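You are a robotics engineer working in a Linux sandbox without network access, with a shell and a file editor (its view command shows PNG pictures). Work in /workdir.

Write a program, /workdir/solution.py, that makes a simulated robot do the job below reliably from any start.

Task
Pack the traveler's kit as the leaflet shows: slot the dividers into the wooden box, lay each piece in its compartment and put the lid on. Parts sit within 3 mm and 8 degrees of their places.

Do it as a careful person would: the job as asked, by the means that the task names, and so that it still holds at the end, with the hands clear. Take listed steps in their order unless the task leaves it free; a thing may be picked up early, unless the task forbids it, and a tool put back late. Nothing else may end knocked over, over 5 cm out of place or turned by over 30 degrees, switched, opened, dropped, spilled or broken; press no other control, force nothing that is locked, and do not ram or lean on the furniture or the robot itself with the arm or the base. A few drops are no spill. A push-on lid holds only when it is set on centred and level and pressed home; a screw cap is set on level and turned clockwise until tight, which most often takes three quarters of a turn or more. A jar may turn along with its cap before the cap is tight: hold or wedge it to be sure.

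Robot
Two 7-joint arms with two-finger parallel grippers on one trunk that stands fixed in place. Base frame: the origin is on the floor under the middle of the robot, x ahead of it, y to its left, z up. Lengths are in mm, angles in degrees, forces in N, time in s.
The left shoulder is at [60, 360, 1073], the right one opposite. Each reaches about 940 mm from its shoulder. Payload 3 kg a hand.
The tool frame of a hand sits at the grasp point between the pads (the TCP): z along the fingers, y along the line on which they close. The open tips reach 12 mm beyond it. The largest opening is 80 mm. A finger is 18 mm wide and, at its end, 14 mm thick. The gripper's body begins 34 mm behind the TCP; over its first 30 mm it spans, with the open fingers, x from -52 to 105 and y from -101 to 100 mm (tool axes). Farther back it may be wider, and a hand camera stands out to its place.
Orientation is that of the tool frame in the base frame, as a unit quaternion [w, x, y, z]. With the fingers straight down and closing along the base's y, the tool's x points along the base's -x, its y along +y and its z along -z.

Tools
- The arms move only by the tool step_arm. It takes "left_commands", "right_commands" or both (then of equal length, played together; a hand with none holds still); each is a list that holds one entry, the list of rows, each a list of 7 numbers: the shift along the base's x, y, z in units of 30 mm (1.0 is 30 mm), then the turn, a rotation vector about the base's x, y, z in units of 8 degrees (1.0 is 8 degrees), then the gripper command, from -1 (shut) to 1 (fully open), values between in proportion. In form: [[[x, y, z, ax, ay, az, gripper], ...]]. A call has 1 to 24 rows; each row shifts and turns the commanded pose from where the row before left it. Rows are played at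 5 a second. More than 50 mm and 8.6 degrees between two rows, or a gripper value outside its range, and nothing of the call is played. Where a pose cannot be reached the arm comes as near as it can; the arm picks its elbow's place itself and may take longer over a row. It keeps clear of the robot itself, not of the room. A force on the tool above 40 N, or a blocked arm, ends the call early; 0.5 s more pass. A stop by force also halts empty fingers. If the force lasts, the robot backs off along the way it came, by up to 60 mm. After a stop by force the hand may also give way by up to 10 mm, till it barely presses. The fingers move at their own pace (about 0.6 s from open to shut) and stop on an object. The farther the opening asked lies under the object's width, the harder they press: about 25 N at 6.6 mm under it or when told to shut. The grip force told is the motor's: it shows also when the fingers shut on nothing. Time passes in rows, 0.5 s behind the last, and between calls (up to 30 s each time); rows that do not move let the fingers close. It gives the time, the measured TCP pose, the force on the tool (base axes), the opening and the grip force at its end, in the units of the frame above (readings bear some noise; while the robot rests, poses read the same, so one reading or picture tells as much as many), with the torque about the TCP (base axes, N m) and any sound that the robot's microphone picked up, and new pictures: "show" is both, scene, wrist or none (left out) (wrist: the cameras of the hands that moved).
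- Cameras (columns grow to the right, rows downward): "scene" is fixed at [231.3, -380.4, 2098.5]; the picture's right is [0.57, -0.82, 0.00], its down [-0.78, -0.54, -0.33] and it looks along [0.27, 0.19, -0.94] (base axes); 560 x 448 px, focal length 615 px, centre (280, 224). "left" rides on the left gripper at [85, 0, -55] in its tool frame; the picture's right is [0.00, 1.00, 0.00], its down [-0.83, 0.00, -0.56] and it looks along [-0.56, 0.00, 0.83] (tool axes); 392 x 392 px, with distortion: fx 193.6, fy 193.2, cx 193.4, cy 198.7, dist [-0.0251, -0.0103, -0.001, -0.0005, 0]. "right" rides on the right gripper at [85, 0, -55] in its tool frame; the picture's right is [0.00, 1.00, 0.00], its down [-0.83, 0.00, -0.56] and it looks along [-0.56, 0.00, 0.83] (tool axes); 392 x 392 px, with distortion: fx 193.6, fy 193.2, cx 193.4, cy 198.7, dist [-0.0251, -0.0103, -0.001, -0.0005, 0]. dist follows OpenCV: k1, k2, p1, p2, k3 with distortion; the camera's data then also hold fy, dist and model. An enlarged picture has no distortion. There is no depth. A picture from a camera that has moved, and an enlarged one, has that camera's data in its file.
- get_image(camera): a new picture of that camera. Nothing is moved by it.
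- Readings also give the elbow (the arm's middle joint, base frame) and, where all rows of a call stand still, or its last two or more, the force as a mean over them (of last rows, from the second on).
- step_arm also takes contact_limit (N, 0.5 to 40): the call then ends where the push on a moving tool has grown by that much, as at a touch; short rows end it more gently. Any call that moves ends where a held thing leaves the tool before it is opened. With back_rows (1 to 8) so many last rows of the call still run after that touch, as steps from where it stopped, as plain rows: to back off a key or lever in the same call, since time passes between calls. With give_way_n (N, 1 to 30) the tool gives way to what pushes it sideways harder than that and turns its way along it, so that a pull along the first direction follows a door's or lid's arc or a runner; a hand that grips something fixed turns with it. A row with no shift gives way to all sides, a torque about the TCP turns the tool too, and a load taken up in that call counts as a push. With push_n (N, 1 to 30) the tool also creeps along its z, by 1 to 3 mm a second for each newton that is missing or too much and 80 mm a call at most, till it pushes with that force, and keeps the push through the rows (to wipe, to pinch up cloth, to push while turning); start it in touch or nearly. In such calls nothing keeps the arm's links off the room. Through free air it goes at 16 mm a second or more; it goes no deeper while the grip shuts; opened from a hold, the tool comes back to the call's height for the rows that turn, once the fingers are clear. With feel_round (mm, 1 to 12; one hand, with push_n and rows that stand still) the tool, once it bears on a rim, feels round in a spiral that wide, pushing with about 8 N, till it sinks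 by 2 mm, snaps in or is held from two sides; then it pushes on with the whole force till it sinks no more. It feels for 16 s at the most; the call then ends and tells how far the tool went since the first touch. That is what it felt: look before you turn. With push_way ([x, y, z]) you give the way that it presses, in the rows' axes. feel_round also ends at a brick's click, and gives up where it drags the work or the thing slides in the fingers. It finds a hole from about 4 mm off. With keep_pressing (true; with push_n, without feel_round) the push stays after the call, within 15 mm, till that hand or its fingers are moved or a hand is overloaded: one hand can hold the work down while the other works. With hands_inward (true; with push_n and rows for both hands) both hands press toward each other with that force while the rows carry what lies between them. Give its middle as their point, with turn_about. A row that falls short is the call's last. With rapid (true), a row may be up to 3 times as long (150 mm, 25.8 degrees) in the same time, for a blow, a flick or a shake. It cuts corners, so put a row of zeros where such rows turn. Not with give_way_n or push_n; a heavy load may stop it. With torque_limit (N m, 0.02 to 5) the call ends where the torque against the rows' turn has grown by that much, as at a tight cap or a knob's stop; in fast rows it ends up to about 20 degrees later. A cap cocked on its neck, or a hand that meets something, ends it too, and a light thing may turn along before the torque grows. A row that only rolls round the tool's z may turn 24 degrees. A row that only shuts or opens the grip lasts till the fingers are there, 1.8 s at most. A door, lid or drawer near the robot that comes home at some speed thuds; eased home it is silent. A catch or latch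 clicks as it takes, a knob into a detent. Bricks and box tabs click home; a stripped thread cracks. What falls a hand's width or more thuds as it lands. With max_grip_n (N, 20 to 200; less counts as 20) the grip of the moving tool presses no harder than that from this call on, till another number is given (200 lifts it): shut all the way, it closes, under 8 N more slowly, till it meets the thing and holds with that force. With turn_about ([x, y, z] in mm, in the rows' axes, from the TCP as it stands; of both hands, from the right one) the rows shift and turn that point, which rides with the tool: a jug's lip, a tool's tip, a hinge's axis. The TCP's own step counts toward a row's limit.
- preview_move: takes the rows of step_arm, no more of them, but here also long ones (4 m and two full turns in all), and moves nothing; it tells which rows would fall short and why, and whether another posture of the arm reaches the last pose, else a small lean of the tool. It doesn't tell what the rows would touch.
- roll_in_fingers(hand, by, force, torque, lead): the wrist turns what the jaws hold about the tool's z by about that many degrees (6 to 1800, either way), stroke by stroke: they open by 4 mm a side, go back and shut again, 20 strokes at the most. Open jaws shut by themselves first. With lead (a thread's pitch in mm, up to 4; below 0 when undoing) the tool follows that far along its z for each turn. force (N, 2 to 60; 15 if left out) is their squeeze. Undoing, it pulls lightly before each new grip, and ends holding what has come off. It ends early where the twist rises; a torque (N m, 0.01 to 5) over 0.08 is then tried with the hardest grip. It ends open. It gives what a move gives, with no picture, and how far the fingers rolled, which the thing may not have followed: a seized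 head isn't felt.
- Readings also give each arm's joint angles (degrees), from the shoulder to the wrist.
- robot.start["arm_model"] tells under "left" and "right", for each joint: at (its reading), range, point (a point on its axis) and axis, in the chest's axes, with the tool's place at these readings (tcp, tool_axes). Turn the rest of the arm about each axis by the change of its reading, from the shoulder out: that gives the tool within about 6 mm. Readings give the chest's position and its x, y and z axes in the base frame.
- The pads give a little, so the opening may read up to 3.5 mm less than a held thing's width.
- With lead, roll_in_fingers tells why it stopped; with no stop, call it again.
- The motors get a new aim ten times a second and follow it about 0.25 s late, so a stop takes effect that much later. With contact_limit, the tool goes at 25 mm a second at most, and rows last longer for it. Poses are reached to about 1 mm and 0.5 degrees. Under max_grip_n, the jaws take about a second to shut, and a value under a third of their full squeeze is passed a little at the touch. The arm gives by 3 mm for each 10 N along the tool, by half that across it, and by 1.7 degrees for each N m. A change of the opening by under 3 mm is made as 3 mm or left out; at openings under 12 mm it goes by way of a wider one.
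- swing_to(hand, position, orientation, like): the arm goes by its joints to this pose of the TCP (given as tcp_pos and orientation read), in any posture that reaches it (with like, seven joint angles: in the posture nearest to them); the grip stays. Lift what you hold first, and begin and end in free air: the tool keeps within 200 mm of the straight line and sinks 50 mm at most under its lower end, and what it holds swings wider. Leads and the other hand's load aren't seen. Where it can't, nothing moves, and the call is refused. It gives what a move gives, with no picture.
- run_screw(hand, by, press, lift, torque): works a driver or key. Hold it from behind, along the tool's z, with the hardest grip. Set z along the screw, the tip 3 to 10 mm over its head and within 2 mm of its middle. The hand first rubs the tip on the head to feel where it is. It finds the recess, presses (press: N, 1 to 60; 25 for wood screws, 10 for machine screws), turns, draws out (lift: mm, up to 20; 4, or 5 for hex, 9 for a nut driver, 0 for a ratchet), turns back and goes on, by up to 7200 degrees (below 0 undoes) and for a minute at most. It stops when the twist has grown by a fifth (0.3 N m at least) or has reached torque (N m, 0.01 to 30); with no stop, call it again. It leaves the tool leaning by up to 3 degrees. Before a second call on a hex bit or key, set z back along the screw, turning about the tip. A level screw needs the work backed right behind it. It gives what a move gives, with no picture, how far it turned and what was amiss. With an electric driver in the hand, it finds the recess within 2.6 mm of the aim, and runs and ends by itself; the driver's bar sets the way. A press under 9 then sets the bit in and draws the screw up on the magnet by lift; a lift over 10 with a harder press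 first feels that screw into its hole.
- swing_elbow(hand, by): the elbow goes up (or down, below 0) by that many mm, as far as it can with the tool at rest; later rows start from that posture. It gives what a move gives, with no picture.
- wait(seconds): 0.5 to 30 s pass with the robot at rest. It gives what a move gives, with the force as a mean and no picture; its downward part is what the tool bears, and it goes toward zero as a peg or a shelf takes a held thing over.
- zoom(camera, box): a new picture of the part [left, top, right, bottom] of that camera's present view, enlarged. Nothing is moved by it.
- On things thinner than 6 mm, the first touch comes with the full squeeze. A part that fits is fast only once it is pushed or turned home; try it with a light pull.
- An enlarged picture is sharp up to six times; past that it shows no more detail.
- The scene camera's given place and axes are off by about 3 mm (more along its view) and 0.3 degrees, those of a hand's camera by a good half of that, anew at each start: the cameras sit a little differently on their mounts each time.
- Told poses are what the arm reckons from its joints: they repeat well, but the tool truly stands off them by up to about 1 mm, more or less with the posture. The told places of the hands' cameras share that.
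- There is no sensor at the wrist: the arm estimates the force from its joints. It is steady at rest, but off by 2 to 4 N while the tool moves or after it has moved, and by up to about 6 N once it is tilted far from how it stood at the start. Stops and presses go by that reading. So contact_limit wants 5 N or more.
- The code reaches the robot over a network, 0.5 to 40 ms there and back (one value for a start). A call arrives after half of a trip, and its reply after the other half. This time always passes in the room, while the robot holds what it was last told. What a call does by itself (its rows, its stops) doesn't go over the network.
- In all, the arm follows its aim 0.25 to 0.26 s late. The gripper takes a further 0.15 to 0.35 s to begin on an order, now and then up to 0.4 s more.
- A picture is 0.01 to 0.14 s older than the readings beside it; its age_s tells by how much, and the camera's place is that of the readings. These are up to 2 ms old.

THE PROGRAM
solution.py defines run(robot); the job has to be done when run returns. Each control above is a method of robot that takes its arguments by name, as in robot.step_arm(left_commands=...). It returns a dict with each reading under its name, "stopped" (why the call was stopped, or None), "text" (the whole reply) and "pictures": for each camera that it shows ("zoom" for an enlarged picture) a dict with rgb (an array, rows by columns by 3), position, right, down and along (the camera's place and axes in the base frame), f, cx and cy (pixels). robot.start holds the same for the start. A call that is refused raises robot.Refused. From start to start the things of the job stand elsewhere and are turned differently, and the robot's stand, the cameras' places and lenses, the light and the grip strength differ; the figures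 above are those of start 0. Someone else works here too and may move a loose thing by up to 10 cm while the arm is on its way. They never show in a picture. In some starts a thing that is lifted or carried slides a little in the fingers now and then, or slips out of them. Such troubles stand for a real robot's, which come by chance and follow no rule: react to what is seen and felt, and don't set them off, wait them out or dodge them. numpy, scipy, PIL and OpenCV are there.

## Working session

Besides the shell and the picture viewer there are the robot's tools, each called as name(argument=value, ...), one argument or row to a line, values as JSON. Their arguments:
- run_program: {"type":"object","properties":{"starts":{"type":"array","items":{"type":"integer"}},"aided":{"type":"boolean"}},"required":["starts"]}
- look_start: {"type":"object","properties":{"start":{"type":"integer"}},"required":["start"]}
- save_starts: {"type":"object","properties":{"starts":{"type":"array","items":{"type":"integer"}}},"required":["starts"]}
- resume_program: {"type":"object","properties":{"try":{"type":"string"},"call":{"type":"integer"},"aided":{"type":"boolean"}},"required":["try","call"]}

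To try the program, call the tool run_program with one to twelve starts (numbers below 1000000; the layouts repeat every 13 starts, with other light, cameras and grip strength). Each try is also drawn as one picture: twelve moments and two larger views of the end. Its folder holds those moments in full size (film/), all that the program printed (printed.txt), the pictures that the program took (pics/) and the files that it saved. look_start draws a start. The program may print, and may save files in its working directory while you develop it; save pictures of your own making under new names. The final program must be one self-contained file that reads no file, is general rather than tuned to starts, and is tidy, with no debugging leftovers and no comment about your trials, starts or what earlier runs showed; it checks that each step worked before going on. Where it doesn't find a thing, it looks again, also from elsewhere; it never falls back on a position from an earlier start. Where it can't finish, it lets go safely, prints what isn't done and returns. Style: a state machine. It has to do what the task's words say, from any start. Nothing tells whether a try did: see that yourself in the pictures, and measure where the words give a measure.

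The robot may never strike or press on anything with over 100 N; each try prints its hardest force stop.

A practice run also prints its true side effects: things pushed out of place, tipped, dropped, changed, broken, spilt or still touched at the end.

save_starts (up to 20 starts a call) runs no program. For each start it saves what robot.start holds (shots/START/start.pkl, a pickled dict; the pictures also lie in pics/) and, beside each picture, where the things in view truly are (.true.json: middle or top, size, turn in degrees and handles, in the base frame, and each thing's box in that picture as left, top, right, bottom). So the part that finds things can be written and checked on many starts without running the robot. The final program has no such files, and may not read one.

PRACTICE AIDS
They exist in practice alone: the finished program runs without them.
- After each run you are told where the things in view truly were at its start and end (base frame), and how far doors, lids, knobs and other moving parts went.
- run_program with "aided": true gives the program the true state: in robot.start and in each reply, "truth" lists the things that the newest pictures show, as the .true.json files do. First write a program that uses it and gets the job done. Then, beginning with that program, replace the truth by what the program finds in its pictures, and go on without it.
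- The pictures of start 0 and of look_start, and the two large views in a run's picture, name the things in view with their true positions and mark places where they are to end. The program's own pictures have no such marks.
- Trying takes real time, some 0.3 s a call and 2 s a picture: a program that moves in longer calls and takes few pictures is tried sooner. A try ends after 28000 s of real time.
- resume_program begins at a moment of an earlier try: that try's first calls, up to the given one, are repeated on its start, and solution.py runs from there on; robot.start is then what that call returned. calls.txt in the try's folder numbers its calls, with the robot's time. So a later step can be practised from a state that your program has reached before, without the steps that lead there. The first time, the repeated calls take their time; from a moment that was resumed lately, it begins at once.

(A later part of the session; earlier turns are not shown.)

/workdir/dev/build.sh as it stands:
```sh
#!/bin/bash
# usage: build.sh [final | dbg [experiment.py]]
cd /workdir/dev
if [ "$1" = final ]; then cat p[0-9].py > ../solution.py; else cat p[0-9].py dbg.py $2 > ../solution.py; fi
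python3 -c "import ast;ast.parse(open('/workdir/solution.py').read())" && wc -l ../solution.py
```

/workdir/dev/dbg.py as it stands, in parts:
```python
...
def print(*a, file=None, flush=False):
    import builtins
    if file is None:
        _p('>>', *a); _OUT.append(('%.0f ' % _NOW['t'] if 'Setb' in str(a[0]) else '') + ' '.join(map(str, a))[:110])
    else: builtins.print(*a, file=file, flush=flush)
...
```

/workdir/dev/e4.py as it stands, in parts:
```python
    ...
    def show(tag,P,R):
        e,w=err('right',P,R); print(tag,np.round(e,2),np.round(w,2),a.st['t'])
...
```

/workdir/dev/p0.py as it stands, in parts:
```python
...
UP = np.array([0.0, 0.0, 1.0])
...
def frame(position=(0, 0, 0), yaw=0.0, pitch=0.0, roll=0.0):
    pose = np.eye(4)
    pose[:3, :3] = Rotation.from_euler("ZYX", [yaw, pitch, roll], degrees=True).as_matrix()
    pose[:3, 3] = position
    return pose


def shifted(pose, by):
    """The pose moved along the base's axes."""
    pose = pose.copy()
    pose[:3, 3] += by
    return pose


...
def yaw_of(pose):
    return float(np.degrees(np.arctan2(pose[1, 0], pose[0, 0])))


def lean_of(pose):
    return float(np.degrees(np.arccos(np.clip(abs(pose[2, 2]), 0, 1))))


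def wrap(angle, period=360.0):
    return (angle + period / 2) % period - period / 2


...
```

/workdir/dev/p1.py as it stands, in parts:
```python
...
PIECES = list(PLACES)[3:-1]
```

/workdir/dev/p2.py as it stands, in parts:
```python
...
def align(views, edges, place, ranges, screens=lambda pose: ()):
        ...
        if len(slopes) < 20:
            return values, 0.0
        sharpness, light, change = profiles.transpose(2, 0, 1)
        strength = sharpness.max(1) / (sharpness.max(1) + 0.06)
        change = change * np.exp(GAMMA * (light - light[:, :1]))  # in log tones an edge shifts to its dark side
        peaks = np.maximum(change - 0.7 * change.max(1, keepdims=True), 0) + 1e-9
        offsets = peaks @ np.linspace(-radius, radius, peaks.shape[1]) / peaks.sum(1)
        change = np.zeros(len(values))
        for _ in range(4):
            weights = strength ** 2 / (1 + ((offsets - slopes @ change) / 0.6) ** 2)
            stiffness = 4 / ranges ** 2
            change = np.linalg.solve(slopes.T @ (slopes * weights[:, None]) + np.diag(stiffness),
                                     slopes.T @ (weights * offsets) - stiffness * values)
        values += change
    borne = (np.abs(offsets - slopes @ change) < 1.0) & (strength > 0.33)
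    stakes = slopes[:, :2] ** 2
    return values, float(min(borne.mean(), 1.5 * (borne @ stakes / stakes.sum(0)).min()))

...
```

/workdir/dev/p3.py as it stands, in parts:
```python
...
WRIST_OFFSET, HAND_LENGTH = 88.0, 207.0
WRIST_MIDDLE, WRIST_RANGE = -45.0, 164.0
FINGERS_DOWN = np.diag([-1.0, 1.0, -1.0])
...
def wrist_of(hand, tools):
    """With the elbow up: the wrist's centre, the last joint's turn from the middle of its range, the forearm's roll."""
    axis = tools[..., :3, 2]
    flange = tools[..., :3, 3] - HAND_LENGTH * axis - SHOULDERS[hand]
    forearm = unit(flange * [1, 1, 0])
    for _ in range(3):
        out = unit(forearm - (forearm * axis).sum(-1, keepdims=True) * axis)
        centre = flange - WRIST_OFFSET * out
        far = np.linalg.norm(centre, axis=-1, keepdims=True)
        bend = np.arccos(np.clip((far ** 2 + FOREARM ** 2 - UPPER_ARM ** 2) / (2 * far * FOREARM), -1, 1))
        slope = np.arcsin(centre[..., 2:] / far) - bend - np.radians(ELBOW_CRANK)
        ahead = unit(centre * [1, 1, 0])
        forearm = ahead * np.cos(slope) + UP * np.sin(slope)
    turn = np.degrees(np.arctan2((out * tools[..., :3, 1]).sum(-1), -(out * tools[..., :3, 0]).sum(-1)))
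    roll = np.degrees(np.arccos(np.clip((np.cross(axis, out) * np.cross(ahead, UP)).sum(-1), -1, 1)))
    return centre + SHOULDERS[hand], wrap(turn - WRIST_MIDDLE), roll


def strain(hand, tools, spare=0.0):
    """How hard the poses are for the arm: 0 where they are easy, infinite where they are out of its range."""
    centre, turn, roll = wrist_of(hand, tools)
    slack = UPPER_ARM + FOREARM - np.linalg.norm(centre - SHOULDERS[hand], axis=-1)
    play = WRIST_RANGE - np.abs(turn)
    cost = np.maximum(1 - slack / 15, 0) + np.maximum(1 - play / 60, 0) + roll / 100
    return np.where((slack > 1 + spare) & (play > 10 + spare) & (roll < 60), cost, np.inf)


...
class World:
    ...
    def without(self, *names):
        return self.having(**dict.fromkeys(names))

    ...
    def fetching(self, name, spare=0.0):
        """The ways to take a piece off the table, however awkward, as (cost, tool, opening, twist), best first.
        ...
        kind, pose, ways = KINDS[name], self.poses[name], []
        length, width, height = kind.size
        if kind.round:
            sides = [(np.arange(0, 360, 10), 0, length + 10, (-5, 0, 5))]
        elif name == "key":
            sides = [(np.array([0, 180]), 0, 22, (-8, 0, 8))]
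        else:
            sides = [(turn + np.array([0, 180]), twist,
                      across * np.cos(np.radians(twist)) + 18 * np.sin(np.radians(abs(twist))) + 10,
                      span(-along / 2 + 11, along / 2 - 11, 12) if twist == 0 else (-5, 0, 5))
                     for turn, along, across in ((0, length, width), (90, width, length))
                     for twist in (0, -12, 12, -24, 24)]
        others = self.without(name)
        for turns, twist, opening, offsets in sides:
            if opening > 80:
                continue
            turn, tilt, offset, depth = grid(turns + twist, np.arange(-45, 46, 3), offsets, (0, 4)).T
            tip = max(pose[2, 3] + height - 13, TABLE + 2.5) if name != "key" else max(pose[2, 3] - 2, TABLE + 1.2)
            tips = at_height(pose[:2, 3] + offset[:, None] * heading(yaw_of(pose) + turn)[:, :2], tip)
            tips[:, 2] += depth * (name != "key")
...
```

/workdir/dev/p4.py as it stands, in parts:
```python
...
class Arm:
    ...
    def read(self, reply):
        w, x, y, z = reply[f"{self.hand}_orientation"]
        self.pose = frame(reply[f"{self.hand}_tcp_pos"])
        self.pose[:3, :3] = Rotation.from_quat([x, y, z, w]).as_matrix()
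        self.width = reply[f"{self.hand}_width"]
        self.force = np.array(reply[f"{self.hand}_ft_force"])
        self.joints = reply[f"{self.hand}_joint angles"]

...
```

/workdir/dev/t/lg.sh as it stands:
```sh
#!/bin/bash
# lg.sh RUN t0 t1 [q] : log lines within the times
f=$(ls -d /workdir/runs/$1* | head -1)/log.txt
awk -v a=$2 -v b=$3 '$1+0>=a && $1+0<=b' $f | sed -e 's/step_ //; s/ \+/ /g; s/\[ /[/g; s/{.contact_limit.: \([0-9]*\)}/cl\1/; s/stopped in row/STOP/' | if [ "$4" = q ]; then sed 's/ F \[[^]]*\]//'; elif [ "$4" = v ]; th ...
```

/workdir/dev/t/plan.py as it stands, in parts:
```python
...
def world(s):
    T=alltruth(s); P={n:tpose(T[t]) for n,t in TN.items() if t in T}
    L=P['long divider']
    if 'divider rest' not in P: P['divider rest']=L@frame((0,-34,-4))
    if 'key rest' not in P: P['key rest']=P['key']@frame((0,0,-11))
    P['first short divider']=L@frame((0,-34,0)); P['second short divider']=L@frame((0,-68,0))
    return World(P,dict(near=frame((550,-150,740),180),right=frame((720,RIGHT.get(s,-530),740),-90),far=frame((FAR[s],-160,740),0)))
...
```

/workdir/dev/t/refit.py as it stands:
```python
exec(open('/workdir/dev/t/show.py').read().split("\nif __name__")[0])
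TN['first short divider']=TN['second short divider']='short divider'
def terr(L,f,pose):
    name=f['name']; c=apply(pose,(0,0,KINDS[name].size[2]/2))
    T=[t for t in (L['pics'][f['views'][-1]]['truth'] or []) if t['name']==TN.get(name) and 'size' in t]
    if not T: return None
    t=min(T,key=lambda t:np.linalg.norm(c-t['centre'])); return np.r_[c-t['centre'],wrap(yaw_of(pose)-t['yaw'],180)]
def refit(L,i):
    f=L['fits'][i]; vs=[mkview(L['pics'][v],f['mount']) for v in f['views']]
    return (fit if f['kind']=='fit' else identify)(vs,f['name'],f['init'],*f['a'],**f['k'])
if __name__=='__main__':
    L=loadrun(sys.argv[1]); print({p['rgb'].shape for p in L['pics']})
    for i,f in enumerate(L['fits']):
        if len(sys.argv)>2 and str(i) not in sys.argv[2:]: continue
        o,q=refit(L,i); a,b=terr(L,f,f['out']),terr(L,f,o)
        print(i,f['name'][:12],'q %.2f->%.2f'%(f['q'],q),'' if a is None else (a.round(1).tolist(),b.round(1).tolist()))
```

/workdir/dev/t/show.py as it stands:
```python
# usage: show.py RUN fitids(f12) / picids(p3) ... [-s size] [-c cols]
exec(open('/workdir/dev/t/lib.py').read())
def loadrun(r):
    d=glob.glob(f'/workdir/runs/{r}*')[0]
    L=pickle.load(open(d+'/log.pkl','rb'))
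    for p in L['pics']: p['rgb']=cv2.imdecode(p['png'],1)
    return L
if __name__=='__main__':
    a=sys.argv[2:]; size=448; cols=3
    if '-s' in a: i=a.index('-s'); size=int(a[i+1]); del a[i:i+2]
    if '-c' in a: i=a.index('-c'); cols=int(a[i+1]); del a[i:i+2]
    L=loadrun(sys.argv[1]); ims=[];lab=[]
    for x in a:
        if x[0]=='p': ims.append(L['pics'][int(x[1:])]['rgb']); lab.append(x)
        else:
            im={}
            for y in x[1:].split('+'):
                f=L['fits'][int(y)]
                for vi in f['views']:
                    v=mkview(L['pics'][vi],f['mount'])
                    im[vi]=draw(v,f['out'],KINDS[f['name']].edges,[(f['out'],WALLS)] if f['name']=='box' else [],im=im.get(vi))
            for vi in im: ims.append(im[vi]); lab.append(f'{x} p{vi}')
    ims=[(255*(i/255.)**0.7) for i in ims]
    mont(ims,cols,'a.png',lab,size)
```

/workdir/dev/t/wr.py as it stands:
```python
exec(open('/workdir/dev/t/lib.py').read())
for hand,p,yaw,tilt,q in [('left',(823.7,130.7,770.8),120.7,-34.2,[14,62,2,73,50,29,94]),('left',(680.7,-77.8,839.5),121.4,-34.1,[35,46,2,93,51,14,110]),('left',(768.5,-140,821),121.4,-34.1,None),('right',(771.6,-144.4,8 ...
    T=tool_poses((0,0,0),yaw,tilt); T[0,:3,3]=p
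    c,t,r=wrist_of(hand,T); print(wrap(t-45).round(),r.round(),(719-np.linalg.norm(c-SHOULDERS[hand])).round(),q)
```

```bash
cd /workdir; python3 - <<'E'
import pickle
d=pickle.load(open('shots/0/start.pkl','rb'))
for h in ('left','right'):
    m=d['arm_model'][h]; print(h,[j['range'] for j in (m['joints'] if isinstance(m,dict) else m)])
s=open('dev/p3.py').read()
s=s.replace("wrap(turn - WRIST_MIDDLE), roll","wrap(turn - WRIST_MIDDLE[hand]), roll")
s=s.replace("WRIST_MIDDLE, WRIST_RANGE = -45.0, 164.0",'WRIST_MIDDLE, WRIST_RANGE = {"left": 45.0, "right": -45.0}, 164.0')
s=s.replace("(play > 10 + spare) & (roll < 60)","(play > 10 + spare + roll / 3) & (roll < 50)")
s=s.replace("    for _ in range(3):\n        out = unit","    for _ in range(4):\n        out = unit")
open('dev/p3.py','w').write(s)
E
sed -i "s/wrap(t-45)/wrap(t+WRIST_MIDDLE[hand])/" dev/t/wr.py; python3 dev/t/wr.py;  python3 dev/t/plan.py | sed 's/; first [^;]*; second[^;]*//' | cut -c1-330
```

```text
0 True 5s slide [-32.  20.] 0; long d yaw81/t0/c0.0; stage stamp  yaw45/t0/c0.3 tw0 ->[ 630. -300.]; stage manila yaw-50/t9/c1.6 tw0 ->[ 660. -450.]; lid yaw121/t16/c1.6
1 True 14s stage stamp  yaw47/t0/c0.0 tw0 ->[ 730. -440.]; slide [-80.  20.] 35; long d yaw101/t0/c0.0; stage bee ti yaw1/t18/c1.5 tw0 ->[ 830. -290.]; stage teal t yaw182/t39/c6.4 tw0 ->[ 820. -460.]; stage key yaw107/t12/c2.7 tw0 ->[ 680. -360.]; lid yaw95/t8/c1.3
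2 True 3s stage bee ti yaw21/t0/c0.0 tw0 ->[ 720. -410.]; slide [-72.   0.] 0; long d yaw91/t0/c0.0; stage tree t yaw-72/t0/c0.0 tw0 ->[ 700. -440.]; lid yaw118/t22/c2.5
3 True 4s slide [-24. -10.] 5; long d yaw97/t0/c0.0; stage bee ti yaw180/t21/c4.7 tw0 ->[ 720. -330.]; stage teal t yaw155/t33/c3.5 tw0 ->[ 830. -420.]; stage manila yaw4/t9/c1.1 tw0 ->[ 830. -340.]; lid yaw121/t22/c2.4
4 True 2s long d yaw92/t0/c0.0; stage bee ti yaw-4/t15/c1.5 tw0 ->[ 710. -500.]; stage stamp  yaw-96/t0/c0.9 tw0 ->[ 620. -540.]; stage pink t yaw136/t6/c0.6 tw0 ->[ 810. -550.]; lid yaw186/t34/c3.9
5 True 1s long d yaw102/t0/c0.0; stage bee ti yaw9/t15/c1.3 tw0 ->[ 830. -340.]; stage stamp  yaw-50/t12/c3.7 tw-24 ->[ 830. -360.]; lid yaw140/t22/c2.6
6 True 5s slide [-32.   0.] 10; long d yaw85/t0/c0.0; stage bee ti yaw-8/t12/c1.0 tw0 ->[ 730. -310.]; stage red ta yaw195/t36/c8.5 tw0 ->[ 800. -320.]; lid yaw123/t16/c1.7
7 True 4s slide [-8.  0.] 15; long d yaw85/t0/c0.0; stage teal t yaw7/t12/c1.0 tw0 ->[ 830. -310.]; stage red ta yaw166/t39/c5.2 tw0 ->[ 830. -440.]; lid yaw117/t28/c2.9
8 False 10s slide [-40.   0.] 0; long d yaw90/t0/c0.0; stage bee ti yaw-62/t0/c0.1 tw0 ->[ 710. -460.]; stage stamp  yaw14/t0/c0.3 tw0 ->[620. -10.]; NOSTAGE manila tags; slide [-40.  10.] 0; NOSTAGE manila tags; slide [0. 0.] 0; NOSTAGE manila tags; slide [0. 0.] 0; FAIL manila tags
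9 False 134s NOGOAL; NOGOAL; NOGOAL; slide [0. 0.] 15; long d yaw83/t0/c0.8; stage bee ti yaw179/t24/c6.7 tw0 ->[ 830. -410.]; NOSTAGE manila tags; NOGOAL; NOGOAL; NOSTAGE manila tags; NOGOAL; NOGOAL; NOSTAGE manila tags; NOGOAL; NOGOAL; FAIL manila tags
10 True 4s stage stamp  yaw97/t0/c0.0 tw0 ->[ 800. -450.]; slide [-112.   10.] 0; long d yaw82/t0/c0.0; stage bee ti yaw-10/t21/c2.2 tw0 ->[ 770. -520.]; lid yaw121/t16/c1.6
11 True 3s slide [-40.   0.] 45; long d yaw91/t6/c1.4; stage tree t yaw-60/t0/c0.1 tw0 ->[ 780. -460.]; stage manila yaw5/t15/c1.4 tw0 ->[ 820. -450.]; stage key yaw90/t0/c0.1 tw0 ->[ 640. -350.]; lid yaw124/t28/c3.0
12 True 4s slide [-32.  20.] 0; long d yaw103/t0/c0.7; stage bee ti yaw4/t18/c1.5 tw0 ->[ 830. -300.]; stage red ta yaw184/t30/c4.9 tw0 ->[ 830. -330.]; lid yaw113/t16/c1.7Traceback (most recent call last):
  File "<stdin>", line 4, in <module>
KeyError: 'joints'
Traceback (most recent call last):
  File "/workdir/dev/t/wr.py", line 4, in <module>
    c,t,r=wrist_of(hand,T); print(wrap(t+WRIST_MIDDLE[hand]).round(),r.round(),(719-np.linalg.norm(c-SHOULDERS[hand])).round(),q)
                                         ~~~~~~~~~~~~^^^^^^
TypeError: 'float' object is not subscriptable
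```

```bash
cd /workdir; python3 - <<'E'
import pickle
d=pickle.load(open('shots/0/start.pkl','rb'))
for h in ('left','right'):
    m=d['arm_model'][h]; print(h,list(m), m.get('range'))
s=open('dev/p3.py').read()
s=s.replace("wrap(turn - WRIST_MIDDLE), roll","wrap(turn - WRIST_MIDDLE[hand]), roll")
s=s.replace("WRIST_MIDDLE, WRIST_RANGE = -45.0, 164.0",'WRIST_MIDDLE, WRIST_RANGE = {"left": 45.0, "right": -45.0}, 164.0')
s=s.replace("(play > 10 + spare) & (roll < 60)","(play > 10 + spare + roll / 3) & (roll < 50)")
s=s.replace("    for _ in range(3):\n        out = unit","    for _ in range(4):\n        out = unit")
open('dev/p3.py','w').write(s)
E
python3 dev/t/wr.py;  python3 dev/t/plan.py 0 4 7 8 11| sed 's/; first [^;]*; second[^;]*//' | cut -c1-330
```

```text
left ['at', 'range', 'point', 'axis', 'slides', 'tcp', 'tool_axes'] [[-164.0, 164.0], [-99.0, 99.0], [-164.0, 164.0], [6.0, 174.0], [-164.0, 164.0], [-33.0, 179.0], [-209.0, 119.0]]
right ['at', 'range', 'point', 'axis', 'slides', 'tcp', 'tool_axes'] [[-164.0, 164.0], [-99.0, 99.0], [-164.0, 164.0], [6.0, 174.0], [-164.0, 164.0], [-33.0, 179.0], [-209.0, 119.0]]
[-92.] [53.] 55.0 [14, 62, 2, 73, 50, 29, 94]
[-98.] [66.] 105.0 [35, 46, 2, 93, 51, 14, 110]
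[-133.] [30.] 20.0 None
[1.] [0.] 63.0 [16, 47, 2, 75, -1, 58, 2]
0 True 5s slide [-32.  20.] 0; long d yaw81/t0/c0.0; stage stamp  yaw45/t0/c0.3 tw0 ->[ 630. -300.]; stage manila yaw-50/t9/c1.7 tw0 ->[ 660. -450.]; lid yaw171/t16/c1.9
4 True 2s long d yaw92/t0/c0.0; stage bee ti yaw-4/t15/c1.5 tw0 ->[ 710. -500.]; stage stamp  yaw-96/t0/c0.9 tw0 ->[ 620. -540.]; stage pink t yaw136/t6/c0.7 tw0 ->[ 810. -550.]; lid yaw216/t28/c4.0
7 False 10s slide [-8.  0.] 15; long d yaw85/t0/c0.0; stage teal t yaw7/t12/c1.0 tw0 ->[ 830. -310.]; NOSTAGE red tape; slide [-32.   0.] 0; NOSTAGE red tape; slide [0. 0.] 0; NOSTAGE red tape; slide [0. 0.] 0; FAIL red tape
8 False 108s NOGOAL; NOGOAL; long d yaw90/t0/c0.0; NOSTAGE bee tin; NOGOAL; slide [-32. -20.] 0; stage bee ti yaw-62/t0/c0.1 tw0 ->[ 710. -460.]; stage stamp  yaw14/t0/c0.3 tw0 ->[620. -60.]; NOSTAGE manila tags; NOGOAL; NOGOAL; NOSTAGE manila tags; NOGOAL; NOGOAL; NOSTAGE manila tags; NOGOAL; NOGOAL; FAIL manila tags
11 True 3s slide [-40.  10.] 45; long d yaw91/t6/c1.4; stage tree t yaw-60/t0/c0.1 tw0 ->[ 780. -460.]; stage manila yaw5/t15/c1.4 tw0 ->[ 820. -450.]; stage key yaw90/t0/c0.1 tw0 ->[ 640. -340.]; lid yaw164/t28/c3.0
```

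```bash
cd /workdir; python3 - <<'E'
s=open('dev/p3.py').read()
s=s.replace("        forearm = ahead * np.cos(slope) + UP * np.sin(slope)\n","        forearm = forearm + share * (ahead * np.cos(slope) + UP * np.sin(slope) - forearm)\n")
s=s.replace("    for _ in range(4):\n        out = unit","    for share in (1, 0.6, 0.6, 0.6, 0):\n        out = unit")
open('dev/p3.py','w').write(s)
E
python3 dev/t/wr.py; cat > dev/t/q.py <<'E'
exec(open('/workdir/dev/t/plan.py').read().split("\nif __name__")[0])
for s,n in ((8,'manila tags'),(7,'red tape'),(9,'manila tags')):
    w=world(s); print(s,n,w.poses[n][:2,3],yaw_of(w.poses[n]))
    w=w.without(*[p for p in PIECES if p!=n]); 
    if s==7: w.poses['box']=shifted(w.poses['box'],(-8,0,0))@frame(yaw=15)
    F=w.fetching(n); print(len(F),[(round(c,1),round(yaw_of(t)-180),round(lean_of(t)),tw,wrist_of('right',t)[2].round()) for c,t,o,tw in F[:4]])
E
python3 dev/t/q.py
```

```text
[-93.] [52.] 56.0 [14, 62, 2, 73, 50, 29, 94]
[-109.] [54.] 115.0 [35, 46, 2, 93, 51, 14, 110]
[-133.] [30.] 20.0 None
[1.] [0.] 63.0 [16, 47, 2, 75, -1, 58, 2]
8 manila tags [ 930. -338.] 133.0
0 []
7 red tape [ 933. -458.] -34.00000000000001
16 [(np.float64(4.9), -194, 39, 0, np.float64(20.0)), (np.float64(4.9), -194, 42, 0, np.float64(27.0)), (np.float64(5.2), -194, 39, 0, np.float64(20.0)), (np.float64(5.3), -204, 36, 0, np.float64(28.0))]
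9 manila tags [ 900. -484.] -163.0
0 []
```

```bash
cd /workdir; python3 - <<'E'
s=open('dev/p3.py').read()
s=s.replace("across * np.cos(np.radians(twist)) + 18 * np.sin(np.radians(abs(twist))) + 10,","across / np.cos(np.radians(twist)) + 18 * np.tan(np.radians(abs(twist))) + 10,")
s=s.replace("for twist in (0, -12, 12, -24, 24)]","for twist in (0, -12, 12, -24, 24, -36, 36)]")
open('dev/p3.py','w').write(s)
E
python3 dev/t/q.py | cut -c1-200; dev/build.sh dbg
```

```text
8 manila tags [ 930. -338.] 133.0
0 []
7 red tape [ 933. -458.] -34.00000000000001
16 [(np.float64(4.9), -194, 39, 0, np.float64(20.0)), (np.float64(4.9), -194, 42, 0, np.float64(27.0)), (np.float64(5.2), -194, 39, 0, np.float64(20.0)), (np.float64(5.3), -204, 36, 0, np.float64(28.0
9 manila tags [ 900. -484.] -163.0
0 []
1584 ../solution.py
```

run_program(
  starts=[2,3,4],
  aided=true,
)

```text
start 2: the program ran to its end; ended at 612 s after 476 calls; force stops 0; side effects: none; picture: runs/015_start2/film.png
truly, at the start (base frame, mm): keepsake box middle [824.0, -139.0, 760.0], turned -89.0 degrees; long divider middle [657.0, 49.0, 755.0], turned -89.0 degrees; short divider middle [589.0, 48.0, 755.0], turned -89.0 degrees; short divider middle [623.0, 49.0, 755.0], turned -89.0 degrees; bee seal tin middle [709.0, -136.0, 748.0], turned -69.0 degrees; tree seal tin middle [594.0, -492.0, 748.0], turned -32.0 degrees; teal washi tape middle [810.0, -453.0, 747.0], turned 35.0 degrees; postage stamp box middle [596.0, -247.0, 748.0], turned 171.0 degrees; pink ticket bundle middle [643.0, -368.0, 748.0], turned -115.0 degrees; manila tag bundle middle [781.0, -342.0, 747.0], turned -58.0 degrees; red washi tape middle [852.0, -318.0, 747.0], turned -6.0 degrees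; little brass key middle [587.0, -153.0, 753.0], turned -98.0 degrees; keepsake box lid middle [786.0, 132.0, 756.0], turned -102.0 degrees; key rest middle [586.0, -152.0, 745.0], turned -98.0 degrees; divider rest middle [623.0, 49.0, 746.0], turned -89.0 degrees
truly, at the end (base frame, mm): keepsake box middle [745.0, -138.0, 760.0], turned -89.0 degrees; long divider middle [744.0, -139.0, 756.0], turned -89.0 degrees; short divider middle [744.0, -94.0, 756.0], turned -179.0 degrees; short divider middle [745.0, -163.0, 756.0], turned -179.0 degrees; bee seal tin middle [778.0, -58.0, 753.0], turned -90.0 degrees; tree seal tin middle [707.0, -62.0, 753.0], turned -93.0 degrees; teal washi tape middle [777.0, -130.0, 752.0], turned -55.0 degrees; postage stamp box middle [710.0, -131.0, 753.0], turned -89.0 degrees; pink ticket bundle middle [780.0, -208.0, 753.0], turned -89.0 degrees; manila tag bundle middle [712.0, -209.0, 752.0], turned -89.0 degrees; red washi tape middle [776.0, -131.0, 767.0], turned -94.0 degrees; little brass key middle [713.0, -213.0, 762.0], turned -89.0 degrees; keepsake box lid middle [745.0, -139.0, 790.0], turned -89.0 degrees; key rest middle [586.0, -152.0, 745.0], turned -98.0 degrees; teal box left front ear middle [607.0, 387.0, 741.0], turned to -0.0 degrees (shut 90.0, open 0.0); teal box left side middle [606.0, 489.0, 741.0], turned to 0.0 degrees (shut 90.0, open 0.0)
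truly, parts that move: teal box left front ear turns from 90 (shut) to 0 (open) degrees: -0 at the start, -0 to -0 on the way, -0 at the end; teal box left side turns from 90 (shut) to 0 (open) degrees: 0 at the start, 0 to 0 on the way, 0 at the end; teal box left back ear turns from 90 (shut) to 0 (open) degrees: 0 at the start, 0 to 0 on the way, 0 at the end; teal box inner wall turns from 90 (shut) to 0 (open) degrees: -0 at the start, -0 to -0 on the way, -0 at the end; teal box wall top turns from 90 (shut) to 0 (open) degrees: -0 at the start, -0 to -0 on the way, -0 at the end
long d [-3.8  0.3 -0.4] 0.1 0.75
first  [-0.4 -0.2 -0.2] 0.3 0.83
second [-0.5  1.1  0.5] -0.1 1.0
bee ti [-1.   0.6  0.1] 2.2 0.64
tree t [ 2.6 -1.3  1.3] -4.1 0.38
teal t [ 2.3 -1.5 -0.7] 0.0 1.0
stamp  [ 2.1  1.  -2.1] -0.6 1.0
pink t [ 0.4  0.6 -1.4] -0.0 0.95
424 Setback: the fingers met something on their way down to the manila tags.
manila [ 0.7  1.  -1.6] -0.0 0.94
red ta [ 3.  -2.  -0.5] 0.0 0.98
key [ 1.8  1.4 -2.4] -1.6 0.54
manila [ 0.6  0.9 -1.4] 0.0 0.93
lid [-0.24  0.19 11.33] 0.17 0.07 short 0.5
pics 102 cpu 25

start 3: the program ran to its end; ended at 328 s after 231 calls; force stops 0; side effects: kb cross0 is still touched; picture: runs/015_start3/film.png
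truly, at the start (base frame, mm): keepsake box middle [775.0, -130.0, 760.0], turned -90.0 degrees; long divider middle [667.0, 100.0, 755.0], turned -83.0 degrees; short divider middle [600.0, 92.0, 755.0], turned -83.0 degrees; short divider middle [634.0, 96.0, 755.0], turned -83.0 degrees; bee seal tin middle [902.0, -206.0, 748.0], turned -170.0 degrees; tree seal tin middle [643.0, -263.0, 748.0], turned -152.0 degrees; teal washi tape middle [916.0, -462.0, 747.0], turned -75.0 degrees; postage stamp box middle [790.0, -375.0, 748.0], turned -126.0 degrees; pink ticket bundle middle [647.0, -409.0, 748.0], turned -55.0 degrees; manila tag bundle middle [857.0, -303.0, 747.0], turned 94.0 degrees; red washi tape middle [778.0, -442.0, 747.0], turned 156.0 degrees; little brass key middle [605.0, -123.0, 753.0], turned -56.0 degrees; keepsake box lid middle [799.0, 139.0, 756.0], turned -89.0 degrees; divider rest middle [634.0, 96.0, 746.0], turned -83.0 degrees; key rest middle [604.0, -123.0, 745.0], turned -56.0 degrees
truly, at the end (base frame, mm): keepsake box middle [737.0, -296.0, 771.0], turned -101.0 degrees; long divider middle [738.0, -296.0, 767.0], turned -101.0 degrees; short divider middle [459.0, -340.0, 1008.0], turned -180.0 degrees; short divider middle [632.0, 96.0, 755.0], turned -83.0 degrees; bee seal tin middle [902.0, -206.0, 748.0], turned -170.0 degrees; tree seal tin middle [644.0, -263.0, 748.0], turned -152.0 degrees; teal washi tape middle [916.0, -462.0, 747.0], turned -75.0 degrees; postage stamp box middle [790.0, -372.0, 748.0], turned -125.0 degrees; pink ticket bundle middle [676.0, -385.0, 748.0], turned 1.0 degrees; manila tag bundle middle [857.0, -303.0, 747.0], turned 94.0 degrees; red washi tape middle [778.0, -442.0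, 747.0], turned 156.0 degrees; little brass key middle [605.0, -123.0, 753.0], turned -56.0 degrees; keepsake box lid middle [799.0, 139.0, 756.0], turned -89.0 degrees; teal box left front ear middle [607.0, 387.0, 741.0], turned to -0.0 degrees (shut 90.0, open 0.0); teal box left side middle [606.0, 489.0, 741.0], turned to 0.0 degrees (shut 90.0, open 0.0); key rest middle [604.0, -123.0, 745.0], turned -56.0 degrees
truly, parts that move: teal box left front ear turns from 90 (shut) to 0 (open) degrees: -0 at the start, -0 to -0 on the way, -0 at the end; teal box left side turns from 90 (shut) to 0 (open) degrees: 0 at the start, 0 to 0 on the way, 0 at the end; teal box left back ear turns from 90 (shut) to 0 (open) degrees: 0 at the start, 0 to 0 on the way, 0 at the end; teal box inner wall turns from 90 (shut) to 0 (open) degrees: -0 at the start, -0 to -0 on the way, -0 at the end
long d [ 0.3  0.4 -0.7] -0.1 0.96
139 Setback: the first short divider did not go into its slots.
151 Setback: the box was not found.
163 Setback: the box was not found.
195 Setback: the stamp box was not found.
236 Setback: the stamp box was not found.
276 Setback: the stamp box was not found.
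316 Setback: the stamp box was not found.
Not done: first short divider, second short divider, bee tin, tree tin, teal tape, stamp box, pink tickets, ma
pics 62 cpu 66

start 4: the program ran to its end; ended at 0 s after 1 calls; force stops 0; side effects: none; picture: runs/015_start4/film.png
truly, at the start (base frame, mm): keepsake box middle [740.0, -222.0, 760.0], turned -91.0 degrees; long divider middle [683.0, 70.0, 755.0], turned -88.0 degrees; short divider middle [615.0, 68.0, 755.0], turned -88.0 degrees; short divider middle [649.0, 69.0, 755.0], turned -88.0 degrees; bee seal tin middle [881.0, -251.0, 748.0], turned 26.0 degrees; tree seal tin middle [606.0, -402.0, 748.0], turned -94.0 degrees; teal washi tape middle [809.0, -517.0, 747.0], turned 174.0 degrees; postage stamp box middle [644.0, -583.0, 748.0], turned 174.0 degrees; pink ticket bundle middle [856.0, -423.0, 748.0], turned 136.0 degrees; manila tag bundle middle [683.0, -411.0, 747.0], turned 3.0 degrees; red washi tape middle [780.0, -452.0, 747.0], turned 159.0 degrees; little brass key middle [609.0, -237.0, 753.0], turned -112.0 degrees; keepsake box lid middle [823.0, 61.0, 756.0], turned -94.0 degrees; divider rest middle [649.0, 69.0, 746.0], turned -88.0 degrees; key rest middle [609.0, -235.0, 745.0], turned -112.0 degrees; teal box inner wall middle [735.0, 227.0, 741.0], turned to -0.0 degrees (shut 90.0, open 0.0)
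truly, at the end (base frame, mm): keepsake box middle [740.0, -222.0, 760.0], turned -91.0 degrees; long divider middle [683.0, 70.0, 755.0], turned -88.0 degrees; short divider middle [615.0, 68.0, 755.0], turned -88.0 degrees; short divider middle [649.0, 69.0, 755.0], turned -88.0 degrees; bee seal tin middle [881.0, -251.0, 748.0], turned 26.0 degrees; tree seal tin middle [606.0, -402.0, 748.0], turned -94.0 degrees; teal washi tape middle [809.0, -517.0, 747.0], turned 174.0 degrees; postage stamp box middle [644.0, -583.0, 748.0], turned 174.0 degrees; pink ticket bundle middle [856.0, -423.0, 748.0], turned 136.0 degrees; manila tag bundle middle [683.0, -411.0, 747.0], turned 3.0 degrees; red washi tape middle [780.0, -452.0, 747.0], turned 159.0 degrees; little brass key middle [609.0, -237.0, 753.0], turned -112.0 degrees; keepsake box lid middle [823.0, 61.0, 756.0], turned -94.0 degrees; divider rest middle [649.0, 69.0, 746.0], turned -88.0 degrees; key rest middle [609.0, -235.0, 745.0], turned -112.0 degrees; teal box inner wall middle [735.0, 227.0, 741.0], turned to -0.0 degrees (shut 90.0, open 0.0)
truly, parts that move: teal box inner wall turns from 90 (shut) to 0 (open) degrees: -0 at the start, -0 to -0 on the way, -0 at the end
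r(s.r, k)(**kw); s.n += 1
               ~~~~~~~~~~~~~~~^^^^^^
    return self._answer()
           ~~~~~~~~~~~~^^
Refused: 1.005 is not a number from -1 to 1

pics 0 cpu 0
```

```bash
cd /workdir; W=160 dev/t/lg.sh 015_start3 104 142 | sed 's/ w 2.[0-9]//'; n=$(grep -o 'held[0-9]* first' runs/015_start3/log.txt | head -1 | tr -dc 0-9); python3 dev/t/show.py 015_start3 f$((n+1)) f$((n+2)) f$((n+3)) -s 500
```

```text
 105.8 #74 r n10 [632.0, 121.9, 909.9] yaw 39.8 lean 0.2 w 79.7 F [-2.2, 0.7, -0.4] 
 105.8 ident25 first short divider v[19] q0.96 [599.5 93.2 744. ] 96.5/0.0 moved [0.1 -1.3 0. ] -0.2 err [-0.5 1.2 0. ] 179.5 tilt 0
 105.8 STATE fetch first short divider
 108.2 #76 r n9 [597.1, 112.5, 909.8] yaw 96.5 lean 0.3 w 39.7 F [-0.2, 1.0, -1.6] 
 109.3 #77 r n3 [596.7, 112.5, 828.8] yaw 96.3 lean 0.0 w 39.7 F [-1.0, 0.1, 0.4] 
 109.3 fit26 first short divider v[20] q1.00 [599.3 93. 744. ] 96.4/0.0 moved [-0.1 0.2 0. ] -0.0 err [-0.7 1. 0. ] 179.4 tilt 0
 110.5 #79 r n3 [596.2, 112.7, 785.7] yaw 96.3 lean 0.2 w 15.7 F [-1.6, 0.8, 0.1] 
 112.2 #80 r n6 [596.6, 112.3, 767.3] yaw 96.3 lean 0.0 w 15.7 F [-0.2, 0.1, 2.0] cl10 
 113.3 #81 r n1 [596.6, 112.3, 767.3] yaw 96.3 lean 0.0 F [-0.3, 0.2, 2.1] 
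 114.6 #82 r n4 [596.3, 112.0, 782.2] yaw 96.3 lean 0.0 F [-0.4, -0.3, -1.4] 
 114.6 STATE slot first short divider
 115.7 #83 r n3 [596.3, 111.6, 830.5] yaw 96.3 lean 0.0 F [-0.6, -0.4, -1.4] 
 117.6 #84 r n7 [688.3, 19.2, 830.2] yaw 63.5 lean 0.1 F [-0.4, -0.2, 0.7] 
 119.5 #85 r n7 [780.6, -72.8, 830.4] yaw 30.3 lean 0.0 F [-2.3, 1.4, -1.1] 
 119.5 held27 first short divider v[21, 22, 23] q0.85 [763.9 -82.2 810. ] 30.5/3.1 moved [0.3 0.3 2.9] 0.0 err [0.4 0.5 3. ] -179.5 tilt 0
 119.5 slip xyz [1. 0.3 -3.9] pitch -3.1
 119.5 fit28 box v[24] q0.72 [749.2 -139.7 740.2] -85.6/0.0 moved [0.7 0.7 0.2] -0.1 err [0.2 -0.7 0.2] -0.6 tilt 0
 121.0 #90 r n4 [763.0, -84.4, 810.2] yaw 30.3 lean 2.9 F [-1.2, 1.4, -0.7] 
 122.7 #91 r n6 [762.6, -84.2, 792.4] yaw 30.3 lean 2.9 F [-2.2, -0.6, -0.4] cl6 
 125.6 #92 r n12 [765.8, -92.8, 792.5] yaw 4.4 lean 2.9 F [-2.3, 1.2, -0.5] 
 125.6 fit29 box v[25] q0.67 [747.9 -139. 740.1] -85.4/0.0 moved [-0.8 -1.3 0.1] 0.2 err [-0.1 -0. 0.1] -0.4 tilt 0
 126.4 #94 r n1 [764.2, -93.0, 790.8] yaw 4.4 lean 2.9 F [-1.8, 1.1, -0.9] 
 129.1 #95 r n13 [764.7, -92.2, 770.2] yaw 4.4 lean 2.9 F [-3.3, -0.2, 0.0] cl9 STOP 11 (right hand): the force on the tool changed by as much as was aske
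 130.8 #96 r n6 [764.0, -92.5, 792.0] yaw 4.4 lean 2.9 F [-1.5, 0.8, -1.9] 
 130.8 fit30 box v[26] q0.73 [746.1 -138.5 739.8] -85.5/0.0 moved [-0.7 -1.7 -0.2] -0.1 err [-0.9 0.5 -0.2] -0.5 tilt 0
 131.6 #98 r n1 [762.3, -90.9, 790.6] yaw 4.4 lean 2.9 F [-0.3, -0.3, -0.4] 
 133.6 #99 r n13 [762.4, -91.3, 781.4] yaw 4.6 lean 3.3 F [-0.6, -0.6, -3.5] cl9 STOP 7 (right hand): the force on the tool changed by as much as was aske
 134.7 #100 r n3 [762.6, -90.7, 793.4] yaw 4.1 lean 3.3 F [-1.4, -0.8, -2.1] 
 134.7 fit31 box v[27] q0.77 [743.5 -136.8 739.8] -86.0/0.0 moved [-1.9 -2.5 -0.2] -0.5 err [-0.5 0.2 -0.2] 0.0 tilt 0
 135.7 #102 r n1 [760.1, -91.5, 790.0] yaw 3.7 lean 3.1 F [-0.9, -0.1, -1.1] 
 137.7 #103 r n13 [760.5, -91.0, 782.1] yaw 3.8 lean 3.4 F [-0.1, -1.6, -2.9] cl9 STOP 8 (right hand): the force on the tool changed by as much as was ask
 138.8 #104 r n3 [760.1, -91.1, 792.8] yaw 3.7 lean 3.0 F [-1.4, -1.1, -3.5] 
 138.8 SETBACK the first short divider did not go into its slots
 138.8 >> Setback: the first short divider did not go into its slots.
 138.8 STATE recover first short divider
 140.3 #105 r n5 [760.4, -91.6, 828.1] yaw 3.8 lean 3.0 F [-1.3, 1.2, -4.2] 
 140.3 STATE survey first short divider
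```

View /workdir/view/a.png

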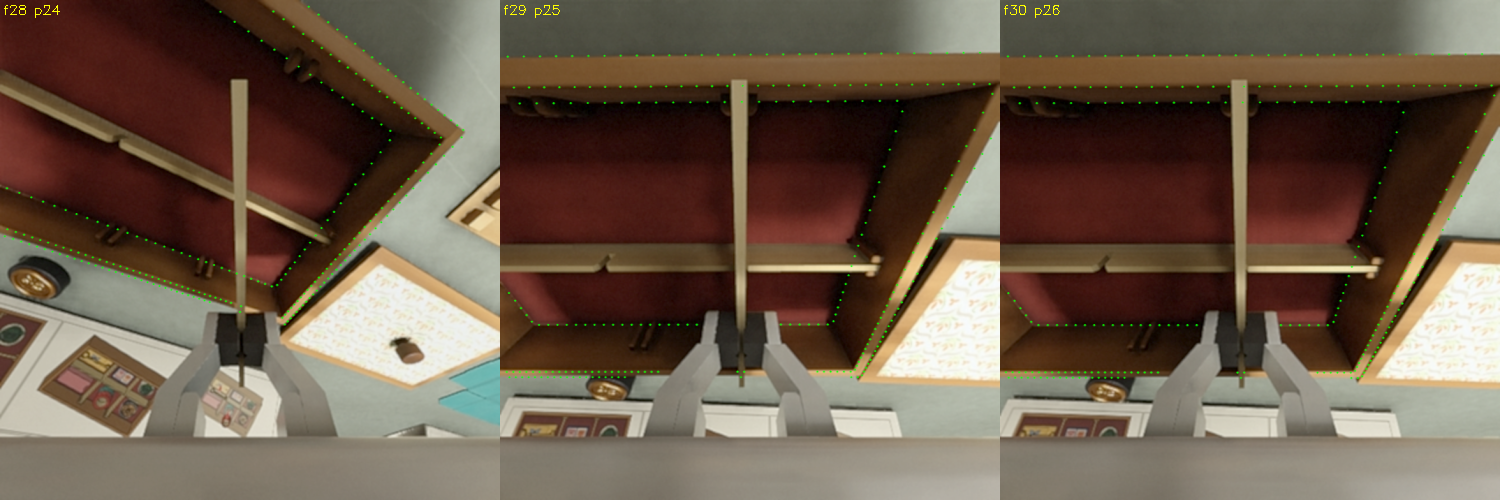

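```bash
cd /workdir; grep -hE 'held[0-9]|slip xyz|ident' runs/015_start2/log.txt | sed 's/ \+/ /g; s/\[ /[/g' | sed -E 's/ v\[[^]]*\]//; s/\[[^]]*\] [-0-9./]* moved/mv/' | cut -c1-120; dev/t/lg.sh 015_start2 420 425; n=$(grep -o 'held[0-9]* \(teal\|stamp\|key\|tree\|lid\|red\)' runs/015_start2/log.txt | tr -dc '0-9\n' | sed 's/^/f/'); python3 dev/t/show.py 015_start2 $n -s 450
```

```text
 47.5 ident14 long divider q0.94 mv [-0.1 -0.2 0. ] 180.0 err [1.3 0.6 0. ] -0.0 tilt 0
 53.8 ident15 bee tin q0.71 mv [-0.3 -0. 0. ] -65.4 err [1.2 -0.2 0. ] 3.6 tilt 0
 101.0 ident20 long divider q0.93 mv [0.1 0.1 0. ] 0.0 err [1.4 0.5 0. ] -0.0 tilt 0
 114.7 held22 long divider q0.70 mv [0.8 0.4 -2.8] -0.0 err [1. -0.8 -2.8] -0.5 tilt 0
 114.7 slip xyz [-0.2 -0.3 1.7] pitch 2.5
 135.5 ident27 first short divider q0.97 mv [-0.2 -0.9 0. ] -0.0 err [2. 0.4 0. ] -179.9 tilt 0
 149.5 held29 first short divider q0.98 mv [-0.1 0.1 0.2] 0.0 err [1.8 -0.3 0.5] 179.7 tilt 0
 149.5 slip xyz [0. 0.1 -0.1] pitch 0.3
 168.7 ident34 second short divider q0.94 mv [-0.4 -1.1 0. ] 0.1 err [1.2 -0.1 0. ] -179.9 tilt 0
 183.6 held36 second short divider q0.81 mv [0.1 0.3 0.4] 0.0 err [1.4 0.6 0.7] 179.7 tilt 0
 183.6 slip xyz [-0.3 0.3 -0.2] pitch 0.4
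 204.2 ident41 bee tin q0.71 mv [-2.1 -0.1 0. ] -2.7 err [1.3 0. 0. ] 0.5 tilt 0
 222.4 held43 bee tin q0.53 mv [0.9 -1.1 2.8] 0.0 err [0.4 -1. 2.2] 0.4 tilt 0
 222.4 slip xyz [2.1 0.2 -2.8] pitch -2.2
 236.6 ident47 tree tin q0.53 mv [0.3 -0.2 0. ] -28.9 err [1.4 -0.3 0. ] 3.1 tilt 0
 267.9 ident49 tree tin q0.56 mv [0.7 1.2 0. ] 0.6 err [0.8 -0.1 0. ] 3.5 tilt 0
 294.3 held51 tree tin q0.65 mv [-1.2 0.8 -0.2] 0.0 err [1.3 0.5 -0.4] 3.7 tilt 0
 294.3 slip xyz [-1. 0.2 0.2] pitch -1.2
 308.5 ident55 teal tape q0.95 mv [-0.1 0.1 0. ] 0.0 err [0.9 -0.5 0.5] -35.0 tilt 0
 333.4 held57 teal tape q0.79 mv [-2.7 2.1 -1.7] 0.0 err [2.8 2.8 -2.1] -33.3 tilt 0
 333.4 slip xyz [-2.9 0.4 1.8] pitch -1.4
 346.4 ident61 stamp box q0.64 mv [0.1 0.5 0. ] -0.2 err [0.7 0.3 0. ] -0.4 tilt 0
 362.8 held63 stamp box q0.69 mv [-2.3 -0.2 -1.1] 0.0 err [0.5 2. -1. ] 0.6 tilt 0
 362.8 slip xyz [-2.2 0.3 1.1] pitch -0.3
 378.3 ident67 pink tickets q0.64 mv [-0.2 -0.4 0. ] 179.6 err [1.2 0.3 0. ] -0.5 tilt 0
 396.4 held69 pink tickets q0.84 mv [0.4 0.2 -0.7] -0.0 err [1.1 0.5 -0.5] -0.2 tilt 0
 396.4 slip xyz [0.5 -0.2 0.7] pitch -0.3
 411.3 ident73 manila tags q0.73 mv [0. 0.3 0. ] 179.8 err [1.2 0.4 0.5] 0.3 tilt 0
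 444.6 ident81 manila tags q0.92 mv [-0.1 -0.1 0. ] 179.7 err [1.3 -0.6 0.5] -0.0 tilt 0
 464.8 held83 manila tags q0.93 mv [0.3 0.2 -0.1] -0.0 err [1. -0.4 -0.5] -0.7 tilt 0
 464.8 slip xyz [0.4 -0.2 0.1] pitch -0.2
 479.3 ident87 red tape q0.97 mv [-0.6 0. 0. ] 0.0 err [0.9 -0.1 0.5] 6.0 tilt 0
 502.8 held89 red tape q0.84 mv [-3.1 3.2 -1.8] 0.0 err [3.1 2.5 -2.1] 4.3 tilt 0
 502.8 slip xyz [-4. -0. 1.7] pitch -1.2
 515.0 ident93 key q0.55 mv [-1.4 -0.5 -1.4] 179.8 err [0.5 0. -0.9] 0.1 tilt 0
 527.3 held95 key q0.50 mv [-1.6 -0.1 -0.6] 0.0 err [-0.6 3. -2.5] 0.8 tilt 0
 527.3 slip xyz [-1. 0.1 0.7] pitch -3.2
 593.3 held105 lid q0.90 mv [0.1 0.2 0.6] -0.0 err [0.7 -0. -9.7] -179.8 tilt 0
 593.3 slip xyz [0. -0.1 -0.7] pitch 0.0
 420.6 #332 r n2 [782.4, -342.3, 828.1] yaw 122.5 lean 0.2 w 45.0 F [0.9, 0.7, 2.5] 
 420.6 fit74 manila tags v[72] q0.98 [781.3 -341.7 740. ] -57.6/0.0 moved [-0.4 -0.8 0. ] 0.1 err [0.3 0.3 0.5] 0.4 tilt 0
 422.0 #334 r n4 [781.5, -341.2, 779.8] yaw 122.5 lean 0.2 w 45.0 F [-0.8, 1.0, 2.7] 
 423.9 #335 r n6 [781.7, -341.2, 767.7] yaw 122.5 lean 0.2 w 45.0 F [-0.4, -0.3, 3.2] cl10 STOP 6 (right hand): the force on the tool changed by as mu
 423.9 SETBACK the fingers met something on their way down to the manila tags
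 423.9 >> Setback: the fingers met something on their way down to the manila tags.
 423.9 STATE recover manila tags
```

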